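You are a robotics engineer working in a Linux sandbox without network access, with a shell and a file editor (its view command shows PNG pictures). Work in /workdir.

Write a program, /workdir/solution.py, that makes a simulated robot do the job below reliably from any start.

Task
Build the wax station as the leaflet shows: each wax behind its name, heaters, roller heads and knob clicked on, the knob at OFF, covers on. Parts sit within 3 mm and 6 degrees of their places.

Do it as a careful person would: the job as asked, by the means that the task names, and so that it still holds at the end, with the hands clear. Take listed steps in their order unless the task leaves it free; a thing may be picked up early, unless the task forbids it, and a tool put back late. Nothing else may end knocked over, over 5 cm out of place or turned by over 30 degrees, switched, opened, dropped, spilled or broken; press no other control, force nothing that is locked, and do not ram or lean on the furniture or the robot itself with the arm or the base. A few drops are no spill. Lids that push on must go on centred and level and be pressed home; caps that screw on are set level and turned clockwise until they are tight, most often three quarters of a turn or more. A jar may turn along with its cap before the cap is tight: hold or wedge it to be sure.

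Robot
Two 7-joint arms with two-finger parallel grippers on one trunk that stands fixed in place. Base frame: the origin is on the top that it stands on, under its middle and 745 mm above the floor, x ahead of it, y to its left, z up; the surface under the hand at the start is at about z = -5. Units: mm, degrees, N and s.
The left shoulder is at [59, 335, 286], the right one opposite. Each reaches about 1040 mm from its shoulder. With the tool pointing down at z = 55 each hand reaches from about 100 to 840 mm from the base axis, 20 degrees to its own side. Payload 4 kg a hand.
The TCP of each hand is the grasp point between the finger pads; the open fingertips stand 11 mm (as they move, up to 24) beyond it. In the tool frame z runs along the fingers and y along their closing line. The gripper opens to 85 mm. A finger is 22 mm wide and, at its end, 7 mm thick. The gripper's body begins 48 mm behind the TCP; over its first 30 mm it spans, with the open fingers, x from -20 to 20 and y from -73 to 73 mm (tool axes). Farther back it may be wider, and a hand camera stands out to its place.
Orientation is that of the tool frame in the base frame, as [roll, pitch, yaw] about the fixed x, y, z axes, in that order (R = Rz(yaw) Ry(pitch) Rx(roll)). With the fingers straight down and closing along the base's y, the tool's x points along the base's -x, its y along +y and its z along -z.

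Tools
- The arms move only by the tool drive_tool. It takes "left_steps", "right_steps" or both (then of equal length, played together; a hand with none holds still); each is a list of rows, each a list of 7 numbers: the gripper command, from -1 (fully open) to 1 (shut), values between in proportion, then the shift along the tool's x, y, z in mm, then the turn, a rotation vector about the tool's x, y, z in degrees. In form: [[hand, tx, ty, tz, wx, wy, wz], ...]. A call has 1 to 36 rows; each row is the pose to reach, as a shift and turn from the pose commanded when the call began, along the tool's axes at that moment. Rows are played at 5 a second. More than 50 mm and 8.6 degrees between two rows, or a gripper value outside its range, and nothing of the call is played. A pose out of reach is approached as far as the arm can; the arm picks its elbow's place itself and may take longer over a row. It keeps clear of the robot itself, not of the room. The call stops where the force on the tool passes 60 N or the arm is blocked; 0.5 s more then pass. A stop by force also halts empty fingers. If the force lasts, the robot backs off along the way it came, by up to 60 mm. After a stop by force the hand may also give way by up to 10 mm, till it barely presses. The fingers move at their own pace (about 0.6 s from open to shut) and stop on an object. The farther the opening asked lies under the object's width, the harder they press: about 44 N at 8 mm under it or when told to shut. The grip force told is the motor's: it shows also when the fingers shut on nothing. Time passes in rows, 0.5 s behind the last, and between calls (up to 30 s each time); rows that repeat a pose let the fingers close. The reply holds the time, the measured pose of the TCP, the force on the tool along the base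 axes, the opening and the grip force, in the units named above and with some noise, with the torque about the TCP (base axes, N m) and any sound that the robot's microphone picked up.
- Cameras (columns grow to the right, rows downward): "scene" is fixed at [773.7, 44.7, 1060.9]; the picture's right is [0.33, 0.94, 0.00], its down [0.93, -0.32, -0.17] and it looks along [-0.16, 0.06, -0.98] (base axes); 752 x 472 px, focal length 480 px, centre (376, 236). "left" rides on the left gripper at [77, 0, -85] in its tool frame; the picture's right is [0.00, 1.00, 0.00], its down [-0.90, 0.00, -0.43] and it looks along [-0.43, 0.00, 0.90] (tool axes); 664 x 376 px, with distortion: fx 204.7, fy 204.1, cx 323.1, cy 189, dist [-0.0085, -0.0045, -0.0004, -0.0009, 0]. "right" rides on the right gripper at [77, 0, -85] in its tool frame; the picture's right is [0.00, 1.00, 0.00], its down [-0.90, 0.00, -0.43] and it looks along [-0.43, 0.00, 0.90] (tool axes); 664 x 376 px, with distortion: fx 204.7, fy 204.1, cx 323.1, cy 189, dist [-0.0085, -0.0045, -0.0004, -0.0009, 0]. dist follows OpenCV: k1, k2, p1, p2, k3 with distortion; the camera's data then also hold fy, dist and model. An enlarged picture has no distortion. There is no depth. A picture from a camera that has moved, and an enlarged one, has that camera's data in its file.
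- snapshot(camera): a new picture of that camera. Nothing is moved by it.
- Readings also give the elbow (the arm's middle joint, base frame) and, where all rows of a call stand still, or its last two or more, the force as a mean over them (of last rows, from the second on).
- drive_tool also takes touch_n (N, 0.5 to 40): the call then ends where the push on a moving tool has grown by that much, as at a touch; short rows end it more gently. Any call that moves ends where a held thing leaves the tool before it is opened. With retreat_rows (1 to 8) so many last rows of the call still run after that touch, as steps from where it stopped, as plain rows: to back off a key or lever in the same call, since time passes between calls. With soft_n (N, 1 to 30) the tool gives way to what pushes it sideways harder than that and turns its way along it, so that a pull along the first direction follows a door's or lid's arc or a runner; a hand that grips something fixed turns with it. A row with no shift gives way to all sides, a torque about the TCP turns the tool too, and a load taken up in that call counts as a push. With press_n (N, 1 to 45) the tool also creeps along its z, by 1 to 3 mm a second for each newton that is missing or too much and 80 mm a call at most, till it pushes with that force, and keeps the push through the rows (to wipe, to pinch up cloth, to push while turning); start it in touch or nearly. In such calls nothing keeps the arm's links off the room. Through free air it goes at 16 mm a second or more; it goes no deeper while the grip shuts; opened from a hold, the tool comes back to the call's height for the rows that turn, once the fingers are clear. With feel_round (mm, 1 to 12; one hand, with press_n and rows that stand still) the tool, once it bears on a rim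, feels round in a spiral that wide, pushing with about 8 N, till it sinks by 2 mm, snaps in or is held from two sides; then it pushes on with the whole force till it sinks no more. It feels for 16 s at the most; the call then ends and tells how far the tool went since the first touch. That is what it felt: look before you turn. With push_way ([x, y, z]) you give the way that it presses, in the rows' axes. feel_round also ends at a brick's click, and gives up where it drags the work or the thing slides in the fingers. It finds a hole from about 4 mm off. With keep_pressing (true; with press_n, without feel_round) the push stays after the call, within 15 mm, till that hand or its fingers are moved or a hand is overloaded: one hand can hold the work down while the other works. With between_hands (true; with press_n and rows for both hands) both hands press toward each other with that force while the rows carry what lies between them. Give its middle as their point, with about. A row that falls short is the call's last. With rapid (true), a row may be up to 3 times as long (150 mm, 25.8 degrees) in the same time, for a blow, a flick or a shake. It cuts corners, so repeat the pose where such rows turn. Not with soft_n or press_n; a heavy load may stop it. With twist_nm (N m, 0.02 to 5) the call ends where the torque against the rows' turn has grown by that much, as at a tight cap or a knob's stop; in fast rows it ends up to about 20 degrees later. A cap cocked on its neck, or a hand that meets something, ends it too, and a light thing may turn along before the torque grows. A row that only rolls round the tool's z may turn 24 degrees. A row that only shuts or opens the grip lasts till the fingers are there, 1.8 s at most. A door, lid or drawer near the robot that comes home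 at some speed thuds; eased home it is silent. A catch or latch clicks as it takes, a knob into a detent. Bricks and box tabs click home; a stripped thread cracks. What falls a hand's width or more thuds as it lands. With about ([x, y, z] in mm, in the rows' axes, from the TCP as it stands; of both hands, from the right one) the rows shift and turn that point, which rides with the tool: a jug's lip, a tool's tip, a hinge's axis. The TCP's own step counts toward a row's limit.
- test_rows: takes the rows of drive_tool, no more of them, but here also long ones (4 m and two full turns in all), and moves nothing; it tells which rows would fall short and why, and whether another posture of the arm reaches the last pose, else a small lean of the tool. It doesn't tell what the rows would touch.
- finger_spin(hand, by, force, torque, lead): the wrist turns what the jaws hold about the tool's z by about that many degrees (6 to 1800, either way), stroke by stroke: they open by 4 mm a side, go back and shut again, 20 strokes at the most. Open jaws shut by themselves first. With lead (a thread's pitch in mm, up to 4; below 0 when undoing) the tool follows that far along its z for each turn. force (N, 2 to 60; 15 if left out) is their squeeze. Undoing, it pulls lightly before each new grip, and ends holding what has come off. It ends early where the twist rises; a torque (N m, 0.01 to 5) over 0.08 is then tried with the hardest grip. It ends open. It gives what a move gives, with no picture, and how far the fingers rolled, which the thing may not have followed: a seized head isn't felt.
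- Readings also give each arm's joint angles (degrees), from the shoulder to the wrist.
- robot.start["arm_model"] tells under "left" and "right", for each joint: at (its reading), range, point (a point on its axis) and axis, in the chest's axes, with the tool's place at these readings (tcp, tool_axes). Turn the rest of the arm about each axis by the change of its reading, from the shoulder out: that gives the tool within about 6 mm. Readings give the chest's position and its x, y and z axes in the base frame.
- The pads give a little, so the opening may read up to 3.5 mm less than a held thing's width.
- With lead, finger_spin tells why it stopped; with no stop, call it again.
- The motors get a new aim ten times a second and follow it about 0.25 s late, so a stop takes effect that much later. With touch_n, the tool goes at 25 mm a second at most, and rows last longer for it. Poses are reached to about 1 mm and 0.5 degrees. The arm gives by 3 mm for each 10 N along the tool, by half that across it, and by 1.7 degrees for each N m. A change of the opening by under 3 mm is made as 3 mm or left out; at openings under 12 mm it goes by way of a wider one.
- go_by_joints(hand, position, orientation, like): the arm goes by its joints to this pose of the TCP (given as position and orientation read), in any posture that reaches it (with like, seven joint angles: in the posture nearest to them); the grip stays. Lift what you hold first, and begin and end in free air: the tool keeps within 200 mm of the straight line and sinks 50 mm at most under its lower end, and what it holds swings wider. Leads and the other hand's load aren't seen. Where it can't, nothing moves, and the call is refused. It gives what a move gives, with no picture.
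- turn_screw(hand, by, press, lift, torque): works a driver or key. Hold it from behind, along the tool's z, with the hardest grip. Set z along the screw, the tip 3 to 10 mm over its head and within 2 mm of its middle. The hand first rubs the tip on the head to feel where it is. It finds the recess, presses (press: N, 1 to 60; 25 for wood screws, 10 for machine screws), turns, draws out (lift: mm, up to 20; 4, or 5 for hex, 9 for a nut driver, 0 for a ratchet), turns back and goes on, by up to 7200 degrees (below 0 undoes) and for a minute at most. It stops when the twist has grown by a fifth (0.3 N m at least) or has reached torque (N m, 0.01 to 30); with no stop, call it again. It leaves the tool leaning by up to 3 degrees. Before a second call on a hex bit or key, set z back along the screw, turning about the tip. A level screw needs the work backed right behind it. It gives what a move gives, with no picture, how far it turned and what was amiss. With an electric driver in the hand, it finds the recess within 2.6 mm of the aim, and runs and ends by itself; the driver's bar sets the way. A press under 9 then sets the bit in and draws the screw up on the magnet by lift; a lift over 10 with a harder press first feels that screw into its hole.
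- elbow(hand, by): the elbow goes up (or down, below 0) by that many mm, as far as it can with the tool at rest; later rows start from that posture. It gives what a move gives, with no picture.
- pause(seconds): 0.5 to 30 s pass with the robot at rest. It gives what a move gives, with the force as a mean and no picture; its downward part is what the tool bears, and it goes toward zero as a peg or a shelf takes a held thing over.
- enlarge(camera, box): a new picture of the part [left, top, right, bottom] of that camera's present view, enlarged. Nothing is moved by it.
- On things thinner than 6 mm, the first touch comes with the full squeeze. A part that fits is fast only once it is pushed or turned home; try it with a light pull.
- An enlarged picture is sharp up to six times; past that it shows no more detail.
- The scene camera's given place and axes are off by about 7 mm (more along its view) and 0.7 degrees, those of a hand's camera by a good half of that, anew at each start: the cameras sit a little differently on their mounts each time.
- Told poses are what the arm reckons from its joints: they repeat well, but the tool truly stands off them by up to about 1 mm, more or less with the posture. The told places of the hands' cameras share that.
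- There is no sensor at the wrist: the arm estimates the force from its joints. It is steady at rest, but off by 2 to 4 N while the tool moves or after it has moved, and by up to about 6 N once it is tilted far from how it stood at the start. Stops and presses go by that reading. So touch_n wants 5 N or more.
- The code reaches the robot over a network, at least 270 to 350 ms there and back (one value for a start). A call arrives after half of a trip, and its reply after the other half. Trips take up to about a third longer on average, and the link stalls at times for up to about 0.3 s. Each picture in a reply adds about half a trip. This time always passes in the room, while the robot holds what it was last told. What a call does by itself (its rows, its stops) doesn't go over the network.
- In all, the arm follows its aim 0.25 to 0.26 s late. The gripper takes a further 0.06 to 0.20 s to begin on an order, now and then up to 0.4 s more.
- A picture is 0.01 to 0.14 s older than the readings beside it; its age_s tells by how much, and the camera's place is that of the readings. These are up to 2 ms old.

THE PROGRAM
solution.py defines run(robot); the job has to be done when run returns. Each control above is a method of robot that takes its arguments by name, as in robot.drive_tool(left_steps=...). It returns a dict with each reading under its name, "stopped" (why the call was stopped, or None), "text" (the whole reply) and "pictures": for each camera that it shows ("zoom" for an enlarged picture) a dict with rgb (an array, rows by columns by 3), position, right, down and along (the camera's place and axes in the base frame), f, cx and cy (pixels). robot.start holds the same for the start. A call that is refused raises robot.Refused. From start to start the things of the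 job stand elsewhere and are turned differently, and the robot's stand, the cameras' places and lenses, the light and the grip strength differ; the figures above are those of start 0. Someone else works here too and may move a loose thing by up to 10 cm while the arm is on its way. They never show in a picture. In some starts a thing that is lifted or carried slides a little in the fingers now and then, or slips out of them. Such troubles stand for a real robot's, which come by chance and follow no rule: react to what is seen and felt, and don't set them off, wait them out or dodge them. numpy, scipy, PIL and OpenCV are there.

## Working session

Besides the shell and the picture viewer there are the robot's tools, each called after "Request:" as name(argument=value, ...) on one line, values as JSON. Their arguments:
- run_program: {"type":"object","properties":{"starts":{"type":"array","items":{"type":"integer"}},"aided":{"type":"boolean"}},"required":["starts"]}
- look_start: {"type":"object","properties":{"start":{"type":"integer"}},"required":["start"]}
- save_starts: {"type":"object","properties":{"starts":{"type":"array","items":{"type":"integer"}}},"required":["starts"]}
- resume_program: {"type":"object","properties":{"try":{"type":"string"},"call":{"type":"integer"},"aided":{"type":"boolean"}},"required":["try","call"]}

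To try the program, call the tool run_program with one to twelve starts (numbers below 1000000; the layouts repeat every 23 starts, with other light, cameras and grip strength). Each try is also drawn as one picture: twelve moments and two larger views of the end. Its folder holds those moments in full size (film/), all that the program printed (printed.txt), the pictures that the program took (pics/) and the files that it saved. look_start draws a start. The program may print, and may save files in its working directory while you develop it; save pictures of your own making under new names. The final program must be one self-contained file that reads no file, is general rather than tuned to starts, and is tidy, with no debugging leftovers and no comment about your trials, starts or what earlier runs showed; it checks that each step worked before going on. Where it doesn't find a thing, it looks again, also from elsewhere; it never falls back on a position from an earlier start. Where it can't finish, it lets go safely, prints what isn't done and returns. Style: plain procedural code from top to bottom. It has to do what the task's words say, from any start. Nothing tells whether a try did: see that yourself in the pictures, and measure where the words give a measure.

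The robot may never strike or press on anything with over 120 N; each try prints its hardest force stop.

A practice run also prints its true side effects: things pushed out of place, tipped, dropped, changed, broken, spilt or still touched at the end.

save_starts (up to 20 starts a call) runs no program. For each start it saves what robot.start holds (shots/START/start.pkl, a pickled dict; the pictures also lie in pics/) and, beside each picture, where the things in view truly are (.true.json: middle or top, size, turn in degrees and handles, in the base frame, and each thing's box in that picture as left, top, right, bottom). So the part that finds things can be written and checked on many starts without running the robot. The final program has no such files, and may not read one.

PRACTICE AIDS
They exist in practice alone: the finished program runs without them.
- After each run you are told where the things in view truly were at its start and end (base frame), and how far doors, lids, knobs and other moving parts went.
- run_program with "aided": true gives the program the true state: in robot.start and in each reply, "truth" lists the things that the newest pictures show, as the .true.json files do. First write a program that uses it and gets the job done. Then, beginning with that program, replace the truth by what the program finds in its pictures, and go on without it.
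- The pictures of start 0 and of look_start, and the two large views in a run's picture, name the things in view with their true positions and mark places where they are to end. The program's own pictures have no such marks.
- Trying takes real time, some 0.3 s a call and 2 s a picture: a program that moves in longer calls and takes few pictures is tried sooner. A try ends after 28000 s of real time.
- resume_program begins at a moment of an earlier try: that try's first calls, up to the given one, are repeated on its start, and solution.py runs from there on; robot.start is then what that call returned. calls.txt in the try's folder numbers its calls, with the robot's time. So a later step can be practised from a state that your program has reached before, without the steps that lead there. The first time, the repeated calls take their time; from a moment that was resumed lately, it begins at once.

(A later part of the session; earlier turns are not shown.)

View /workdir/runs/018_start21/film.png

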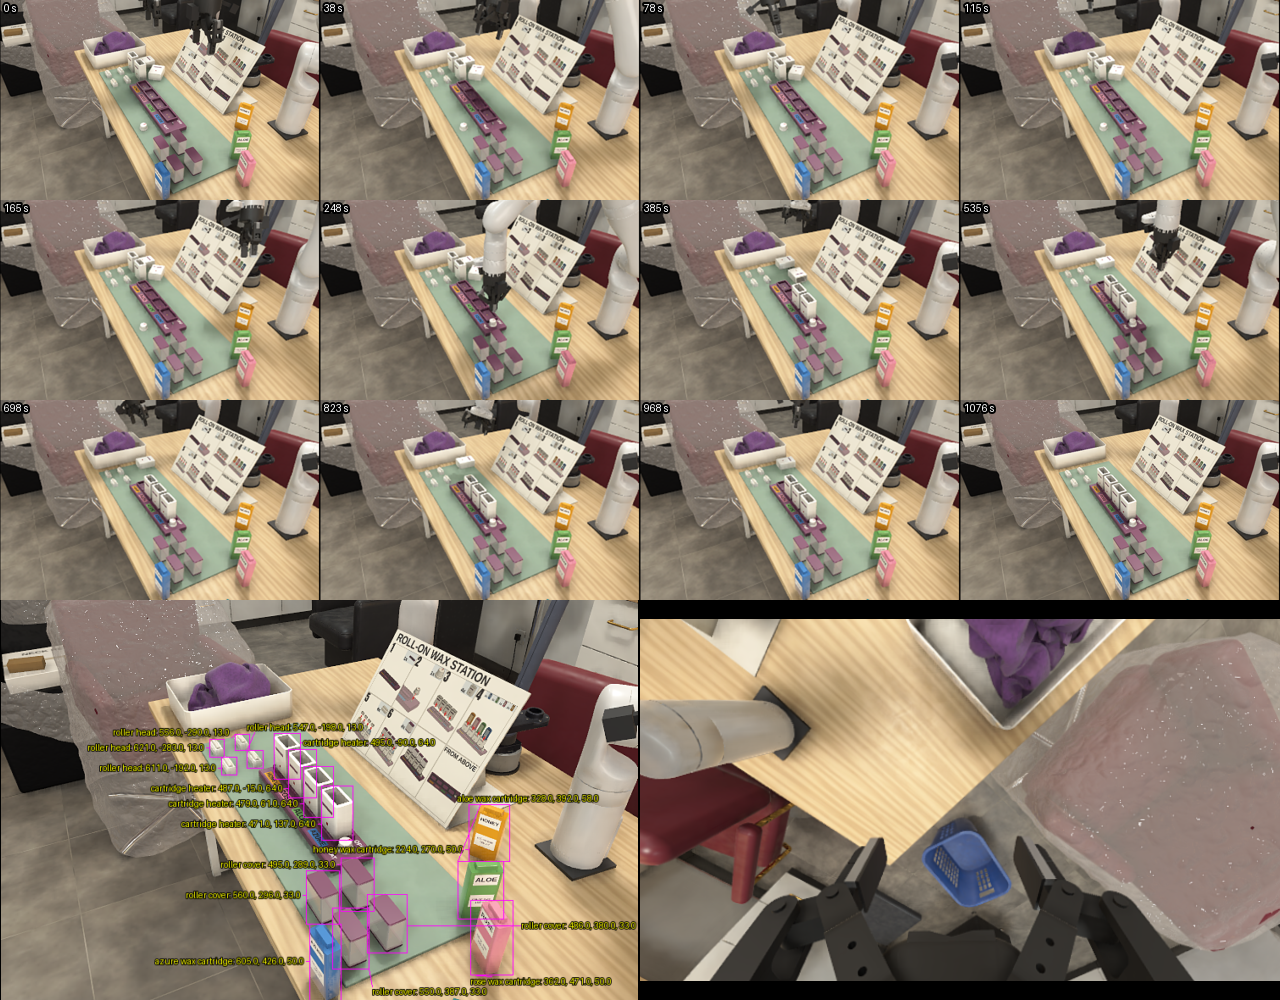

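```bash
cd /workdir && wc -l src/*.py && cat dev/x_opt.py dev/build.sh
```

```text
   14 src/00_head.py
  132 src/10_geometry.py
   81 src/20_shapes.py
   54 src/30_models.py
  239 src/40_fit.py
   98 src/50_body.py
  123 src/60_robot.py
  165 src/65_paths.py
   86 src/70_room.py
  160 src/75_parts.py
  212 src/80_grasps.py
  353 src/85_steps.py
  206 src/90_run.py
 1923 total
MAXT=3;RESUME=('017_start21',263)
_fill=fill
def fill(job,seats):
    if seats[0]['name']=='heater': _fill(job,seats)
#!/bin/bash
cd /workdir; cat src/*.py "$@" > solution.py; python3 -m py_compile solution.py
```

```bash
cd /workdir && cat src/00_head.py src/10_geometry.py src/20_shapes.py src/30_models.py
```

```text
"""Builds the roll-on wax station in the leaflet's order: knob, heaters, waxes, roller heads, covers."""

import functools
import itertools

import cv2
import numpy as np
from numpy.linalg import inv, norm
from scipy.linalg import block_diag
from scipy.optimize import least_squares
from scipy.spatial import ConvexHull
from scipy.spatial.transform import Rotation


# ----------------------------------------------------------------------------------------------
# Geometry. A pose is a 4 x 4 matrix. A box is the pose of its middle with its half sizes in the
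# unused last row, so that many boxes fit in one array.
# ----------------------------------------------------------------------------------------------

X, Y, Z = np.eye(3)
NO_BOXES = np.zeros((0, 4, 4))


def shift(x, y=None, z=None):
    pose = np.eye(4)
    pose[:3, 3] = x if y is None else (x, y, z)
    return pose


def turn(vector):
    pose = np.eye(4)
    pose[:3, :3] = cv2.Rodrigues(np.radians(np.asarray(vector, float)))[0]
    return pose


def turn_of(pose):
    return Rotation.from_matrix(pose[:3, :3]).as_rotvec(degrees=True)


def carry(pose, points):
    return np.asarray(points, float) @ pose[:3, :3].T + pose[:3, 3]


def nudged(pose, step):
    """The pose after a shift and a turn along its own axes."""
    return pose @ shift(step[:3]) @ turn(step[3:6])


def step_between(first, second):
    change = inv(first) @ second
    return np.r_[change[:3, 3], turn_of(change)]


def wrapped(angle):
    return (angle + 180) % 360 - 180


def heading(vector):
    return np.degrees(np.arctan2(vector[1], vector[0]))


def angle_between(first, second):
    return np.degrees(np.arccos(np.clip(first @ second, -1, 1)))


def box(low, high, pose=np.eye(4)):
    result = pose @ shift((np.array(low, float) + high) / 2)
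    result[3, :3] = np.abs(np.array(high, float) - low) / 2
    return result[None]


def placed(pose, boxes, grow=0.0):
    result = boxes.copy()
    result[:, :3] = pose[:3, :3] @ boxes[:, :3]
    result[:, :3, 3] += pose[:3, 3]
    result[:, 3, :3] += grow
    return result


def joined(boxes):
    return np.concatenate([NO_BOXES, *boxes])


def gaps(first, second):
    """For each box of the second set, its least gap to the first set (negative: overlap)."""
    apart = second[None, :, :3, 3] - first[:, None, :3, 3]
    result = norm(apart, axis=2) - norm(first[:, 3, :3], axis=1)[:, None] - norm(second[:, 3, :3], axis=1)
    i, j = np.nonzero(result < 30)
    a, b = first[i, :3, :3], second[j, :3, :3]
    own_a, own_b = a.transpose(0, 2, 1), b.transpose(0, 2, 1)
    axes = np.concatenate([own_a, own_b, np.cross(own_a[:, :, None], own_b[:, None]).reshape(-1, 9, 3)], 1)
    length = norm(axes, axis=2)
    gap = (np.abs(axes @ apart[i, j][:, :, None]) - np.abs(axes @ a) @ first[i, 3, :3][:, :, None]
           - np.abs(axes @ b) @ second[j, 3, :3][:, :, None])[:, :, 0]
    result[i, j] = np.where(length > 0.01, gap / np.maximum(length, 0.01), -np.inf).max(1, initial=-np.inf)
    return result.min(0, initial=np.inf)


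def least_gap(first, second):
    return gaps(first, second).min(initial=np.inf)


def ray_spans(origins, ways, boxes):
    """Where, in lengths of its way, each ray enters and leaves each box."""
    own_axes, half = boxes[:, :3, :3].transpose(0, 2, 1), boxes[:, 3, :3, None]
    start, way = own_axes @ (origins.T - boxes[:, :3, 3:]), own_axes @ ways.T + 1e-9
    middle, reach = -start / way, half / np.abs(way)
    return (middle - reach).max(1), (middle + reach).min(1)


def behind_boxes(points, eye, boxes):
    """Which of the points the boxes hide from the eye."""
    if len(points) == 0:
        return np.zeros(0, bool)
    middle = points.mean(0)
    sight = (middle - eye) / norm(middle - eye)
    aside = norm(np.cross(boxes[:, :3, 3] - eye, sight), axis=1) - norm(boxes[:, 3, :3], axis=1)
    boxes = boxes[aside < norm(points - middle, axis=1).max()]
    if len(boxes) == 0:
        return np.zeros(len(points), bool)
    enter, leave = ray_spans(eye[None], points - eye, boxes)
    return ((enter < leave) & (enter < 1) & (enter > 0)).any(0)


def corners(boxes):
    signs = np.array(list(itertools.product((-1, 1), repeat=3)))
    return ((signs * boxes[:, None, 3, :3]) @ boxes[:, :3, :3].transpose(0, 2, 1) + boxes[:, None, :3, 3]).reshape(-1, 3)


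def level_under(points, boxes):
    """For each point, the height of the highest box under or over it."""
    enter, leave = ray_spans(points * (1, 1, 0), Z[None], boxes)
    return np.where(enter < leave, leave, -np.inf).max(0, initial=-np.inf)


def swing_onto(first, second):
    """The least turn, as a rotation vector, that takes one direction onto another."""
    axis = np.cross(first, second)
    return (axis / norm(axis) if norm(axis) > 1e-9 else X) * angle_between(first, second)


def levelled(pose, level):
    """The pose, turned so that its z is that of the level."""
    return pose @ turn(swing_onto(Z, level[:3, 2] @ pose[:3, :3]))


# ----------------------------------------------------------------------------------------------
# Shapes: convex solids and printed marks, turned into points along their edges.
# ----------------------------------------------------------------------------------------------

def ring(length, width, radius, z, x=0.0, y=0.0, steps=3):
    """The corners of a level rectangle with rounded corners."""
    points = []
    for quarter, (sx, sy) in enumerate(((1, 1), (-1, 1), (-1, -1), (1, -1))):
        for a in (quarter + np.linspace(0, 1, steps + 1 if radius else 1)) * np.pi / 2:
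            points.append((x + sx * (length / 2 - radius) + radius * np.cos(a),
                           y + sy * (width / 2 - radius) + radius * np.sin(a), z))
    return np.array(points)


def disc(diameter, z, x=0.0, y=0.0, steps=6):
    return ring(diameter, diameter, diameter / 2, z, x, y, steps)


def block(length, width, radius, bottom, top, foot=0.0, shoulder=0.0, x=0.0, y=0.0):
    """Rings of a block whose lower and upper edges are rounded by foot and shoulder."""
    rings = []
    for a in np.radians([0, 30, 60, 90]):
        for r, z in ((foot, bottom + foot * (1 - np.cos(a))), (shoulder, top - shoulder * (1 - np.cos(a)))):
            inset = r * (1 - np.sin(a))
            rings.append(ring(length - 2 * inset, width - 2 * inset, radius - inset, z, x, y))
    return rings


def on_both_faces(length, height, z, thickness):
    flat = ring(length, height, 0, 0)
    return [(np.c_[flat[:, 0], flat[:, 2] + side * thickness / 2, flat[:, 1] + z], side * Y) for side in (1, -1)]


def make_shape(solids, marks=(), screens=(), weights=(1, 1)):
    """Solids are stacks of rings; marks are outlines with their face's normal; screens only hide.

    The weights tell how clearly each solid's edges stand out.
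    """
    edges = []
    hulls = [np.unique(ConvexHull(np.vstack(s)).equations.round(4), axis=0) for s in (*solids, *screens)]
    for rings, weight in zip(solids, weights):
        points = np.unique(np.vstack(rings).round(6), axis=0)
        hull = ConvexHull(points)
        for face, neighbours in enumerate(hull.neighbors):
            for corner, other in enumerate(neighbours):
                one, two = hull.equations[face, :3], hull.equations[other, :3]
                if face < other and one @ two < 0.9999:
                    edges.append((*points[np.delete(hull.simplices[face], corner)], one, two, 0.35 * (one @ two < 0.8), weight))
    for outline, normal in marks:
        edges += [(a, b, normal, normal, 1.0, 1.0) for a, b in zip(outline, np.roll(outline, 1, 0)) if norm(a - b) > 0.01]
    return dict(edges=[np.array(column) for column in zip(*edges)], hulls=hulls, samples={})


def edge_samples(shape, spacing):
    if spacing not in shape["samples"]:
        start, end, one, two, sharp, weight = shape["edges"]
        length = norm(end - start, axis=1)
        count = np.ceil(length / spacing).astype(int)
        i = np.repeat(np.arange(len(count)), count)
        along = np.concatenate([(np.arange(n) + 0.5) / n for n in count])[:, None]
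        shape["samples"][spacing] = (start[i] + along * (end - start)[i], ((end - start) / length[:, None])[i],
                                     one[i], two[i], sharp[i], (weight * length / count)[i])
    return shape["samples"][spacing]


def edges_seen(shape, eye, spacing):
    """Points, directions and lengths of the edge pieces that show from the eye; mere creases count less."""
    points, ways, one, two, sharp, length = edge_samples(shape, spacing)
    sight = (eye - points) / norm(eye - points, axis=1)[:, None]
    facing = np.sort([(one * sight).sum(1), (two * sight).sum(1)], axis=0)
    outline = (facing[0] <= 0) & (facing[1] > 0)
    weight = np.where(outline, 1.0, sharp * (facing[0] > 0) * (facing[1] > 0.2))
    keep = np.nonzero(weight)[0]
    for hull in shape["hulls"] if len(shape["hulls"]) > 1 else []:
        rate = sight[keep] @ hull[:, :3].T + 1e-9
        reach = -(points[keep] @ hull[:, :3].T + hull[:, 3] + 0.1) / rate
        enter, leave = np.where(rate < 0, reach, 0).max(1, initial=0), np.where(rate > 0, reach, np.inf).min(1)
        keep = keep[(enter >= leave) | (enter == 0)]
    return points[keep], ways[keep], (length * weight)[keep]


# ----------------------------------------------------------------------------------------------
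# The kit. A part's frame is at the middle of its foot, x along its length, z up. The dock's frame
# is on its plate amid the four pockets, x toward the knob, y toward the word OFF.
# ----------------------------------------------------------------------------------------------

WAXES = ("honey", "rose", "aloe", "azure")
POCKETS = (-114.0, -38.0, 38.0, 114.0)
SHAFT = (166.0, -8.0)
LABEL_Y = -39.0
DOCK_HEIGHT = 20.0
MAT_HEIGHT = 8.0
SIZES = dict(knob=(30, 30, 20), heater=(64, 38, 85), wax=(50, 24, 113), head=(49, 23, 23), cover=(58, 32, 62))
COLOURS = dict(honey=(38, 12, 0.55), rose=(350, 16, 0.22), aloe=(102, 25, 0.3), azure=(215, 25, 0.25),
               purple=(320, 28, 0.12), teal=(178, 16, 0.3))  # hue, its range, least saturation
LEAFLET_LEAN = turn([-29.3, 0, 0])

ROLLER = [np.c_[np.full(13, x), r * np.cos(np.linspace(0, np.pi, 13)), 18 + r * np.sin(np.linspace(0, np.pi, 13))]
          for x, r in ((-21.3, 4), (-20.3, 5), (20.3, 5), (21.3, 4))]
SHAPES = dict(
    dock=make_shape(
        [block(360, 90, 4, -18, 0, 4, 4, 18, -10)],
        [(ring(65, 39, 0, 12, x), Z) for x in POCKETS]
        + [(ring(56, 18, 0, 0.4, x, LABEL_Y), Z) for x in POCKETS]
        + [(disc(4, 0.3, x + side, 0, 3), Z) for x in POCKETS for side in (-8, 8)]
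        + [(ring(4.1, 2.1, 0, 10, *SHAFT), Z)],
        [block(74, 48, 0, -1, 12, x=x) for x in POCKETS]),
    knob=make_shape([[disc(30, 0), disc(30, 3.8), disc(26, 6)],
                     [disc(26, 6), disc(24.3, 18.4), disc(23.6, 19.4), disc(22.4, 19.9), disc(21, 20)]],
                    [(ring(2, 9.3, 0, 20.3, 0, 5.6), Z)]),
    heater=make_shape([block(64, 38, 6, 0, 85, 2.2, 1.4)],
                      [(ring(51.1, 25.1, 0, 85), Z)] + on_both_faces(40, 6, 63, 38.4) + on_both_faces(6, 6, 27, 38.4)),
    wax=make_shape([block(50, 24, 4, 0, 105, 3), block(34, 13, 2, 105, 113, 0, 1.8)],
                   on_both_faces(38, 22, 90, 24.6) + on_both_faces(38, 26, 44, 24.6)),
    head=make_shape([[ring(49, 23, 4, 0), ring(49, 23, 4, 12), ring(47.2, 16, 3.2, 17)], ROLLER], weights=(1, 0.4)),
    cover=make_shape([[ring(58.2, 31.7, 4, z) for z in (-0.5, 60.5)]], [(ring(58.2, 31.7, 4, 60.5), Z)]),
    mat=make_shape([block(778, 278, 0, 0, MAT_HEIGHT)]),
    tray=make_shape([[ring(200, 274, 18, 0), ring(226, 296, 18, 102)]]),
    leaflet=make_shape([[carry(LEAFLET_LEAN, ring(420, 1, 0, z)) for z in (0, 299)]]))
BOXES = dict(
    dock=joined([box((-162, -55, -DOCK_HEIGHT), (198, 35, 0)), box((-3, -2, 0), (3, 2, 10), shift(*SHAFT, 0))]
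                + [box((-151, side * 19.5, 0), (151, side * 23.5, 12)) for side in (1, -1)]
                + [box((x + side * 32.5, -20, 0), (x + side * 37, 20, 12)) for x in POCKETS for side in (1, -1)]),
    knob=joined([box((-14.5, -6, 0), (14.5, 6, 20), turn([0, 0, yaw])) for yaw in (0, 45, 90, 135)]),
    heater=box((-32, -19, 0), (32, 19, 85)),
    wax=joined([box((-25, -12, 0), (25, 12, 105)), box((-17, -6.5, 105), (17, 6.5, 113))]),
    head=joined([box((-24.5, -11.5, 0), (24.5, 11.5, 15)), box((-23, -7, 15), (23, 7, 23))]),
    cover=box((-29, -16, 0), (29, 16, 62)),
    mat=box((-390, -140, -20), (390, 140, MAT_HEIGHT)),
    tray=joined([box((-110, -150, 0), (110, 150, 50)), box((-120, -162, 50), (120, 162, 106)),
                 box((-85, -110, 0), (85, 110, 135))]),
    leaflet=joined([box((-214, -4, 0), (214, 12, 303), LEAFLET_LEAN), box((-214, 30, 0), (214, 175, 30)),
                    box((-190, 100, 0), (190, 175, 170))]))
```

```bash
cd /workdir && cat src/40_fit.py src/50_body.py src/60_robot.py
```

```text
# ----------------------------------------------------------------------------------------------
# Pictures, and fitting a shape's edges to them.
# ----------------------------------------------------------------------------------------------

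def told_camera(picture):
    pose = shift(picture["position"])
    axes = np.array([picture["right"], picture["down"], picture["along"]]).T
    pose[:3, :3] = Rotation.from_matrix(axes).as_matrix()
    return pose


def make_view(picture, correction=np.eye(4), blockers=NO_BOXES):
    """A picture with its camera and its colour gradients. Blockers are the robot's own parts in it."""
    rgb = np.ascontiguousarray(picture["rgb"])
    smooth = cv2.GaussianBlur(rgb.astype(np.float32), (0, 0), 0.8)
    return dict(rgb=rgb, told=told_camera(picture), pose=told_camera(picture) @ correction,
                f=picture["f"], centre=np.array([picture["cx"], picture["cy"]]) - 0.5, blockers=blockers,
                gx=cv2.Sobel(smooth, cv2.CV_32F, 1, 0, scale=0.125),
                gy=cv2.Sobel(smooth, cv2.CV_32F, 0, 1, scale=0.125))


def project(view, points):
    local = (points - view["pose"][:3, 3]) @ view["pose"][:3, :3]
    depth = np.maximum(local[..., 2], 1.0)
    return local[..., :2] / depth[..., None] * view["f"] + view["centre"], depth


def on_level(view, pixels, z):
    """Where the rays of these pixels meet the level z."""
    flat = (np.asarray(pixels, float) - view["centre"]) / view["f"]
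    rays = flat @ view["pose"][:3, :2].T + view["pose"][:3, 2]
    eye = view["pose"][:3, 3]
    return eye + rays * ((z - eye[2]) / np.minimum(rays[..., 2], -1e-3))[..., None]


def in_picture(view, pixels, border=2):
    rows, columns = view["rgb"].shape[:2]
    return ((pixels > border) & (pixels < np.array([columns, rows]) - 1 - border)).all(-1)


def sampled(image, pixels):
    """The image's values at a two-dimensional array of pixel places."""
    return cv2.remap(image, pixels.astype(np.float32), None, cv2.INTER_LINEAR)


def outline_in(view, shape, pose, blockers):
    """The visible edge pieces: own points, pixels, pixel normals, pixels per mm, seen lengths."""
    eye = view["pose"][:3, 3]
    spacing = float(2 ** np.clip(np.round(np.log2(5 * norm(pose[:3, 3] - eye) / view["f"])), 0, 2))
    own, ways, length = edges_seen(shape, carry(inv(pose), eye), spacing)
    points = carry(pose, own)
    pixels, depth = project(view, points)
    along = project(view, carry(pose, own + ways))[0] - pixels
    seen, scale = norm(along, axis=1) + 1e-9, view["f"] / depth
    keep = in_picture(view, pixels) & (seen > 0.15 * scale)
    keep[keep] = ~behind_boxes(points[keep], eye, joined([blockers, view["blockers"]]))
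    normals = along[:, ::-1] * (1, -1) / seen[:, None]
    return own[keep], pixels[keep], normals[keep], scale[keep], (length * np.minimum(seen / scale, 1))[keep]


def match_edges(view, shape, pose, reach, blockers):
    """Looks up to reach mm to both sides of each edge piece for the picture's edge."""
    own, pixels, normals, scale, length = outline_in(view, shape, pose, blockers)
    if len(own) < 4:
        return None
    window = np.maximum(reach * scale, 2.0)
    offsets = np.arange(-np.ceil(min(window.max(), 60)) - 1, np.ceil(min(window.max(), 60)) + 1.5)
    places = pixels[:, None] + normals[:, None] * offsets[:, None]
    gx, gy = sampled(view["gx"], places), sampled(view["gy"], places)
    nx, ny = normals[:, 0, None, None], normals[:, 1, None, None]
    across, along = norm(gx * nx + gy * ny, axis=2), norm(gy * nx - gx * ny, axis=2)
    middle, before, after = across[:, 1:-1], across[:, :-2], across[:, 2:]
    strength = np.maximum(middle - 2 * along[:, 1:-1] - 0.7, 0) * (middle >= before) * (middle > after)
    merit = strength / (strength + 8) * np.exp(-(offsets[1:-1] / window[:, None]) ** 2)
    best = np.arange(len(own)), merit.argmax(1)
    bend = np.minimum(before[best] + after[best] - 2 * middle[best], -1e-6)
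    found = offsets[1:-1][best[1]] + np.clip((before[best] - after[best]) / (2 * bend), -0.5, 0.5)
    return dict(own=own, normals=normals, goal=pixels + normals * found[:, None], scale=scale, length=length,
                sure=strength[best] / (strength[best] + 3))


def edge_misses(view, match, pose):
    """How far, in mm, each matched edge lies from where the pose puts it."""
    return ((match["goal"] - project(view, carry(pose, match["own"]))[0]) * match["normals"]).sum(1) / match["scale"]


def fit(views, shape, guess, spread, reach, blockers=NO_BOXES, axes=None, slack=0.4, start=None):
    """Moves the shape till its edges lie on those in the views.

    Spread tells how far the guess may be off, along and about the given axes (mm, degrees);
    slack is how far each camera may be off. Gives the pose and the share of edges found.
    """
    pose = guess if start is None else start
    own_axes = np.kron(np.eye(2), (np.eye(3) if axes is None else axes[:3, :3].T) @ guess[:3, :3])
    prior = own_axes.T @ np.diag(1 / np.square(np.array(spread, float))) @ own_axes
    drift = np.zeros((len(views), 3))
    matches = []
    for window in np.r_[np.geomspace(reach, 0.5, max(2, int(np.log(reach / 0.5) / 0.4) + 1)), 0.5]:
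        matches = [match_edges(v, shape, shift(d) @ pose, window, blockers) for v, d in zip(views, drift)]
        for width in (0.6, 0.4, 0.3):
            matrix = block_diag(prior, np.eye(drift.size) / slack ** 2)
            pull = -matrix @ np.r_[step_between(guess, pose), drift.ravel()]
            for k, (view, match) in enumerate(zip(views, matches)):
                if match is None:
                    continue
                here = shift(drift[k]) @ pose
                miss = edge_misses(view, match, here)
                flat = (match["goal"] - view["centre"]) / view["f"]
                push = np.c_[match["normals"], -(match["normals"] * flat).sum(1)] @ view["pose"][:3, :3].T
                slope = np.zeros((len(miss), len(pull)))
                slope[:, :3] = push @ pose[:3, :3]
                slope[:, 3:6] = np.radians(np.cross(match["own"], slope[:, :3]))
                slope[:, 6 + 3 * k:9 + 3 * k] = push
                tolerance = width * np.maximum(window, 2 / match["scale"])
                weight = (match["sure"] * match["length"] / 10 / (0.01 + (0.4 / match["scale"]) ** 2)
                          / (1 + (miss / tolerance) ** 2) ** 2)
                matrix += slope.T @ (slope * weight[:, None])
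                pull += slope.T @ (miss * weight)
            step = np.linalg.solve(matrix, pull)
            pose, drift = nudged(pose, step), drift + step[6:].reshape(-1, 3)
    found = total = 0.0
    for view, match, d in zip(views, matches, drift):
        if match is not None:
            close = np.abs(edge_misses(view, match, shift(d) @ pose)) < np.maximum(0.4, 1.0 / match["scale"])
            found += (match["length"] * close * np.minimum(2 * match["sure"], 1)).sum()
            total += match["length"].sum()
    return pose, found / max(total, 40)


def looks_the_same(first, later, shape, pose):
    """Whether a camera's later view shows the shape's crosswise edges just where its first view did."""
    _, pixels, normals, scale, _ = outline_in(first, shape, pose, NO_BOXES)
    places = (pixels[:, None] + np.outer(scale, np.linspace(-2, 2, 13))[..., None] * (0, 1))[np.abs(normals[:, 1]) > 0.7]
    if len(places) < 4:
        return False
    profiles = []
    for view in (first, later):
        strength = np.sqrt(norm(sampled(view["gy"], (places - first["centre"]) * view["f"] / first["f"] + view["centre"]), axis=2))
        profiles.append((strength - strength.mean(1, keepdims=True)).ravel())
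    return profiles[0] @ profiles[1] > 0.32 * norm(profiles[0]) * norm(profiles[1])


def edge_distances(view):
    """For twelve edge directions, each pixel's distance to such an edge, in quarter pixels."""
    if "distances" not in view:
        gx, gy = view["gx"], view["gy"]
        edge = cv2.Canny((gx * 16).astype(np.int16), (gy * 16).astype(np.int16), 30, 55, L2gradient=True) > 0
        double = np.degrees(np.arctan2(2 * (gx * gy).sum(2), (gx * gx - gy * gy).sum(2)))
        maps = [cv2.distanceTransform(np.uint8(~(edge & (np.abs(wrapped(double - 30 * k)) < 32))), cv2.DIST_L2, 3)
                for k in range(12)]
        view["distances"] = np.uint8(np.minimum(maps, 63) * 4)
    return view["distances"]


def edge_scores(views, shape, pose, moves, blur, blockers=NO_BOXES, least=40):
    """For each move of the pose, the share of the shape's edges within about blur mm of a seen edge."""
    found, total = np.zeros(len(moves)), 0.0
    for view in views:
        own, _, normals, scale, length = outline_in(view, shape, pose, blockers)
        every = slice(None, None, len(own) // 150 + 1)
        own, normals, scale, length = own[every], normals[every], scale[every], length[every] * every.step
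        distances = edge_distances(view)
        direction = np.round(np.degrees(np.arctan2(normals[:, 1], normals[:, 0])) / 15).astype(int) % 12
        pixels = np.round(project(view, carry(pose, own) + moves[:, None])[0]).astype(int)
        pixels = np.clip(pixels, 0, np.array(distances.shape[:0:-1]) - 1)
        distance = distances[direction, pixels[..., 1], pixels[..., 0]] / (4 * np.maximum(blur * scale, 1.5))
        found += (1 / (1 + distance * distance)) @ length
        total += length.sum()
    return found / max(total, least)


def grid(reach, step):
    return np.array(list(itertools.product(*[np.arange(-(r // s), r // s + 1) * s for r, s in zip(reach, step)])), float)


def search(views, shape, guess, reach, swing, step, blockers=NO_BOXES):
    """The best pose within reach (mm along its own axes) and swing (degrees of yaw) of the guess, and its score."""
    moves = grid(reach, (step, step, 2 * step)) @ guess[:3, :3].T
    notch = np.degrees(step / norm(shape["edges"][0][:, :2], axis=1).max())
    best = guess, -1.0
    for yaw in grid([swing], [notch])[:, 0]:
        pose = guess @ turn([0, 0, yaw])
        scores = edge_scores(views, shape, pose, moves, 0.7 * step, blockers)
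        if scores.max() > best[1]:
            best = shift(moves[scores.argmax()]) @ pose, scores.max()
    return best


def colour_distances(view, colour):
    """Each pixel's distance to the nearest pixel of that colour."""
    if colour not in view:
        smooth = cv2.GaussianBlur(view["rgb"].astype(np.float32) / 255, (0, 0), 1.0)
        hue, saturation, value = cv2.split(cv2.cvtColor(smooth, cv2.COLOR_RGB2HSV))
        if colour == "white":
            mask = (saturation < 0.2) & (value > 0.3) & (smooth[..., 1] ** 2 < 1.17 * smooth[..., 0] * smooth[..., 2])
        else:
            middle, reach, least = COLOURS[colour]
            mask = (np.abs(wrapped(hue - middle)) < reach) & (saturation > least) & (value > 0.12)
        view[colour] = cv2.distanceTransform(cv2.medianBlur(np.uint8(~mask), 3), cv2.DIST_L2, 3).clip(0, 255).astype(np.uint8)
    return view[colour]


def colour_votes(views, colour, points, within, blockers=None, beyond=1.0):
    """For each point, how many views show that colour within so many mm of it, and how many show the point.

    A view abstains where a blocker lies on its ray, up to beyond times the point's distance.
    """
    votes, voters = np.zeros(len(points)), np.zeros(len(points))
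    for view in views:
        pixels, depth = project(view, points)
        seen = np.nonzero(in_picture(view, pixels))[0]
        if blockers is not None:
            eye = view["pose"][:3, 3]
            seen = seen[~behind_boxes(eye + beyond * (points[seen] - eye), eye, joined([blockers, view["blockers"]]))]
        columns, rows = np.round(pixels[seen]).astype(int).T
        votes[seen] += colour_distances(view, colour)[rows, columns] <= within * view["f"] / depth[seen]
        voters[seen] += 1
    return votes, voters


def best_views(views, point, count, blockers):
    """The views that show the point's surroundings large, free, and from different sides."""
    probes = point + np.r_[[(0, 0, 0)], ring(44, 44, 0, 12)]
    merits, sights, chosen = [], [], []
    for view in views:
        eye = view["pose"][:3, 3]
        pixels, depth = project(view, probes)
        free = in_picture(view, pixels) & ~behind_boxes(probes, eye, joined([blockers, view["blockers"]]))
        merits.append(free.mean() ** 2 * min(view["f"] / depth[0], 1.5))
        sights.append((point - eye) / norm(point - eye))
    merits = np.array(merits)
    while len(chosen) < count and merits.max(initial=0) > 0.02:
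        best = merits.argmax()
        chosen.append(views[best])
        merits *= np.clip(norm(np.array(sights) - sights[best], axis=1) / 0.4, 0.3, 1)
        merits[best] = 0
    return chosen


# ----------------------------------------------------------------------------------------------
# The robot's body: where its links are, and what it can reach.
# ----------------------------------------------------------------------------------------------

HANDS = ("left", "right")
OTHER = dict(left="right", right="left")
SHOULDERS = dict(left=np.array([60.0, 330.0, 286.0]), right=np.array([60.0, -330.0, 286.0]))
UPPER_ARM, FOREARM, WRIST_TO_TCP = 420.8, 314.3, 309.5
FINGERS_DOWN = np.diag([-1.0, 1.0, -1.0, 1.0])
CAMERA_MOUNT = shift(77, 0, -85) @ turn([0, -25.5, 0]) @ turn([0, 0, 90])
TRUNK = joined([box((-50, -50, 0), (50, 50, 1100))]
               + [box((-58, -58, -300), (58, 58, 60), shift(shoulder)) for shoulder in SHOULDERS.values()])


def tool_at(position, yaw, lean=(0, 0, 0)):
    return shift(position) @ turn(lean) @ turn([0, 0, yaw]) @ FINGERS_DOWN


def lean_and_yaw(hand, tool):
    """The tool's lean from straight down, and its yaw counted so that the last joint never wraps."""
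    lean = swing_onto(-Z, tool[:3, 2])
    inward = heading(carry(tool, -WRIST_TO_TCP * Z) - SHOULDERS[hand]) + 180
    return lean, inward + wrapped(heading((turn(-lean) @ tool @ FINGERS_DOWN)[:3, 0]) - inward)


def fingertip(width):
    """How far the fingertips stand beyond the TCP at this opening."""
    return np.sqrt(57.5 ** 2 - (width / 2 - 5.6) ** 2) - 33


def bar(start, end, half_x, half_y, overhang=0.0, side=X):
    """A box along the line from start to end."""
    pose = shift(start)
    length = norm(np.subtract(end, start))
    pose[:3, 2] = np.subtract(end, start) / length
    pose[:3, 1] = np.cross(pose[:3, 2], side) / norm(np.cross(pose[:3, 2], side))
    pose[:3, 0] = np.cross(pose[:3, 1], pose[:3, 2])
    return box((-half_x, -half_y, -overhang), (half_x, half_y, length + overhang), pose)


@functools.lru_cache(None)
def hand_boxes(width):
    """The hand in the tool frame; the two pads come first."""
    y, tip = width / 2, fingertip(width)
    knuckle = tip - 44.5
    boxes = [box((-11, s * y, tip - 37.5), (11, s * (y + 7.5), tip)) for s in (1, -1)]
    for s in (1, -1):
        boxes += [box((-9, s * (y + 5), knuckle), (9, s * (y + 14), tip - 3)),
                  box((-13.5, s * (y + 2), knuckle - 12), (13.5, s * (y + 31), knuckle + 3)),
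                  bar((0, s * (y + 7.6), knuckle), (0, s * 13.2, -77.5), 19.5, 5.5, 5.5),
                  bar((0, s * (y + 25.6), knuckle - 6.5), (0, s * 62, -104 + 1.6 * tip), 13.5, 7, 6)]
    boxes += [box((-20, -68, -92), (20, 68, -63)), box((-20, -28, -92), (20, 28, -52)),
              box((-38, -26, -150), (38, 26, -90)), box((-26, -44, -150), (26, 44, -72)),
              box((30, -24, -135), (101, 24, -74)), box((-60, -21, -128), (-30, 21, -82)),
              box((-46, -30, -350), (46, 30, -150)), box((-30, -46, -350), (30, 46, -150)),
              box((30, -48, -200), (85, 48, -145))]
    return joined(boxes)


def arm_boxes(shoulder, elbow, wrist):
    across = np.cross(elbow - shoulder, wrist - elbow)
    return joined([bar(shoulder, elbow, 52, 44, 40, across), bar(elbow, wrist, 52, 42, 40, across)])


def robot_boxes(reading, hand):
    tool = tool_pose(reading, hand)
    return joined([placed(tool, hand_boxes(round(reading[hand + "_width"]))),
                   arm_boxes(SHOULDERS[hand], np.array(reading[hand + "_elbow"]), carry(tool, -WRIST_TO_TCP * Z))])


def tool_pose(reading, hand):
    pose = shift(reading[hand + "_position"])
    pose[:3, :3] = Rotation.from_euler("xyz", reading[hand + "_orientation"], degrees=True).as_matrix()
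    return pose


def posture(hand, tool):
    """With the elbow up: the degrees left to the nearest joint limit or singular posture, the links, the joints."""
    shoulder, wrist = SHOULDERS[hand], tool[:3, 3] - WRIST_TO_TCP * tool[:3, 2]
    span = norm(wrist - shoulder)
    if not 260 < span < 730 or norm((wrist - shoulder)[:2]) < 150:
        return -1.0, None, None
    out = (wrist - shoulder) / span
    up = (Z - out * out[2]) / norm(Z - out * out[2])
    along = (UPPER_ARM ** 2 - FOREARM ** 2 + span ** 2) / (2 * span)
    elbow = shoulder + along * out + np.sqrt(UPPER_ARM ** 2 - along ** 2) * up
    fore, across = (wrist - elbow) / FOREARM, np.array([out[1], -out[0], 0]) / norm(out[:2])
    local = np.array([np.cross(across, fore), across, fore]) @ tool[:3, :3]
    roll = heading(-local[:, 2])
    bend = np.degrees(np.arccos(np.clip(local[2, 2], -1, 1)))
    twist = wrapped(heading((local[0, 0] + local[1, 1], local[1, 0] - local[0, 1])) - roll)
    crook = angle_between((elbow - shoulder) / UPPER_ARM, fore)
    spare = min(125 - abs(roll), bend - 12, 115 - bend, 170 - abs(twist), crook - 14, 145 - crook,
                165 - abs(heading(out)))
    side, stoop = np.sign(shoulder[1]), 90 - np.degrees(np.arcsin(out[2]) + np.arccos(along / UPPER_ARM))
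    return spare, (shoulder, elbow, wrist), np.array([-side * heading(out), stoop, 0, crook, side * roll, bend, side * twist])


# ----------------------------------------------------------------------------------------------
# Driving the robot. A step that goes wrong raises RuntimeError; the main loop then recovers.
# ----------------------------------------------------------------------------------------------

ROW_MM, ROW_DEGREES = 34.0, 7.0
ROWS_PER_CALL, DEGREES_PER_CALL = 36, 135
GIVE_PER_NEWTON = np.array([0.0, 0.0, 0.38])
FULL_OPENING = 85.0


def call(job, control, **arguments):
    try:
        reply = getattr(job["robot"], control)(**arguments)
    except job["robot"].Refused as refusal:
        raise RuntimeError(f"{control} was refused: {refusal}") from refusal
    if "left_position" in reply:
        job["reading"] = reply
    job["clicks"] += any(sound in str(reply.get("heard")) for sound in ("snap", "click"))
    return reply


def tool_of(job, hand):
    return tool_pose(job["reading"], hand)


def force_on(job, hand):
    return np.array(job["reading"][hand + "_wrist_force"])


def opening_of(job, hand):
    return job["reading"][hand + "_width"]


def note_aim(job, hand, asked):
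    """Rows count from the commanded pose, which is not told: it is reckoned along, and reset when far off."""
    force = force_on(job, hand)
    felt = shift(-force * GIVE_PER_NEWTON * (norm(force) > 8)) @ tool_of(job, hand)
    miss = step_between(asked, felt)
    job["aim"][hand] = nudged(asked, miss * (0.25 if norm(miss[:3]) < 1.5 and norm(miss[3:]) < 0.8 else 1))


def drive(job, hand, poses, **options):
    """Plays the poses as rows. Tells whether a touch ended them."""
    grip = float(1 - 2 * job["opening"][hand] / FULL_OPENING)
    swing = sum(norm(step_between(a, b)[3:]) for a, b in zip(poses, poses[1:]))
    for chunk in np.array_split(np.array(poses), np.ceil(max(len(poses) / ROWS_PER_CALL, swing / DEGREES_PER_CALL))):
        rows = [[grip, *step_between(job["aim"][hand], pose).round(3).tolist()] for pose in chunk]
        stopped = call(job, "drive_tool", **{hand + "_steps": rows}, **options)["stopped"]
        note_aim(job, hand, chunk[-1])
        held = job["held"][hand]
        if held and ("left the tool" in str(stopped) or opening_of(job, hand) < 8):
            held["part"].update(state="lost", pose=tool_of(job, hand) @ held["in_tool"])
            job["held"][hand] = None
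            raise RuntimeError(f"the {held['part']['name']} slipped out of the fingers")
        if "left the tool" in str(stopped):
            return False
        if stopped and not options:
            raise RuntimeError(stopped)
        if stopped:
            return True
    return False


def rows_along(poses, pace=1.0):
    """Evenly spaced poses along a chain of poses, with shorter steps at both ends."""
    steps = np.array([step_between(a, b) for a, b in zip(poses, poses[1:])])
    cost = np.maximum(norm(steps[:, :3], axis=1) / ROW_MM, norm(steps[:, 3:], axis=1) / ROW_DEGREES) / pace + 1e-6
    strides = np.ones(int(np.ceil(cost.sum() + (cost.sum() > 0.4))))
    strides[[0, -1]] = 0.5
    marks = np.interp(strides.cumsum() / strides.sum() * cost.sum(), np.r_[0, cost.cumsum()], np.arange(len(poses)))
    whole = np.minimum(marks.astype(int), len(steps) - 1)
    return [nudged(poses[k], steps[k] * (mark - k)) for k, mark in zip(whole, marks)]


def glide(job, hand, goal, pace=0.5, **options):
    return drive(job, hand, rows_along([job["aim"][hand], goal], pace), **options)


def feel_along(job, hand, poses, force=7.0):
    """Goes slowly through the poses. Tells whether it met something first."""
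    return drive(job, hand, rows_along([job["aim"][hand], *poses], 0.13), touch_n=force)


def set_opening(job, hand, width):
    width = float(np.clip(width, 0, FULL_OPENING))
    if width != job["opening"][hand]:
        job["opening"][hand] = width
        drive(job, hand, [job["aim"][hand]] * 2)


def raise_elbow(job, hand):
    """Rows let the elbow drift aside. It is brought back on top in steps so short that the tool hardly sways."""
    tool = job["aim"][hand]
    orientation = Rotation.from_matrix(tool[:3, :3]).as_euler("xyz", degrees=True)
    for _ in range(8):
        joints, wanted = np.array(job["reading"][hand + "_joint angles"]), posture(hand, tool)[2]
        if wanted is None or abs(joints[2]) < 18:
            return
        like = joints + (wanted - joints) * min(1, 30 / abs(joints[2]))
        try:
            call(job, "go_by_joints", hand=hand, position=tool[:3, 3].tolist(), orientation=orientation.tolist(),
                 like=like.tolist())
        except RuntimeError:
            return
        note_aim(job, hand, tool)


def look(job, camera, point, radius):
    """An enlarged view of the ball of that radius round the point."""
    whole = job["cameras"][camera]
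    pose = told_camera(whole) if camera == "scene" else tool_of(job, camera) @ CAMERA_MOUNT
    local = carry(inv(pose @ job["correction"][camera]), point)
    size = np.array(whole["rgb"].shape[1::-1])
    half = size / size[1] * np.clip(whole["f"] * radius / max(local[2], 30), size[1] / 12, size[1] * 0.45)
    middle = np.clip(local[:2] / max(local[2], 30) * whole["f"] + (whole["cx"], whole["cy"]), half, size - half)
    reply = call(job, "enlarge", camera=camera, box=np.r_[middle - half, middle + half].astype(int).tolist())
    body = joined([robot_boxes(job["reading"], hand) for hand in HANDS])
    view = make_view(reply["pictures"]["zoom"], job["correction"][camera],
                     body[gaps(box((-1, -1, -1), (1, 1, 1), pose), body) > 2])
    view.update(camera=camera, tool=None if camera == "scene" else tool_of(job, camera))
    return view
```

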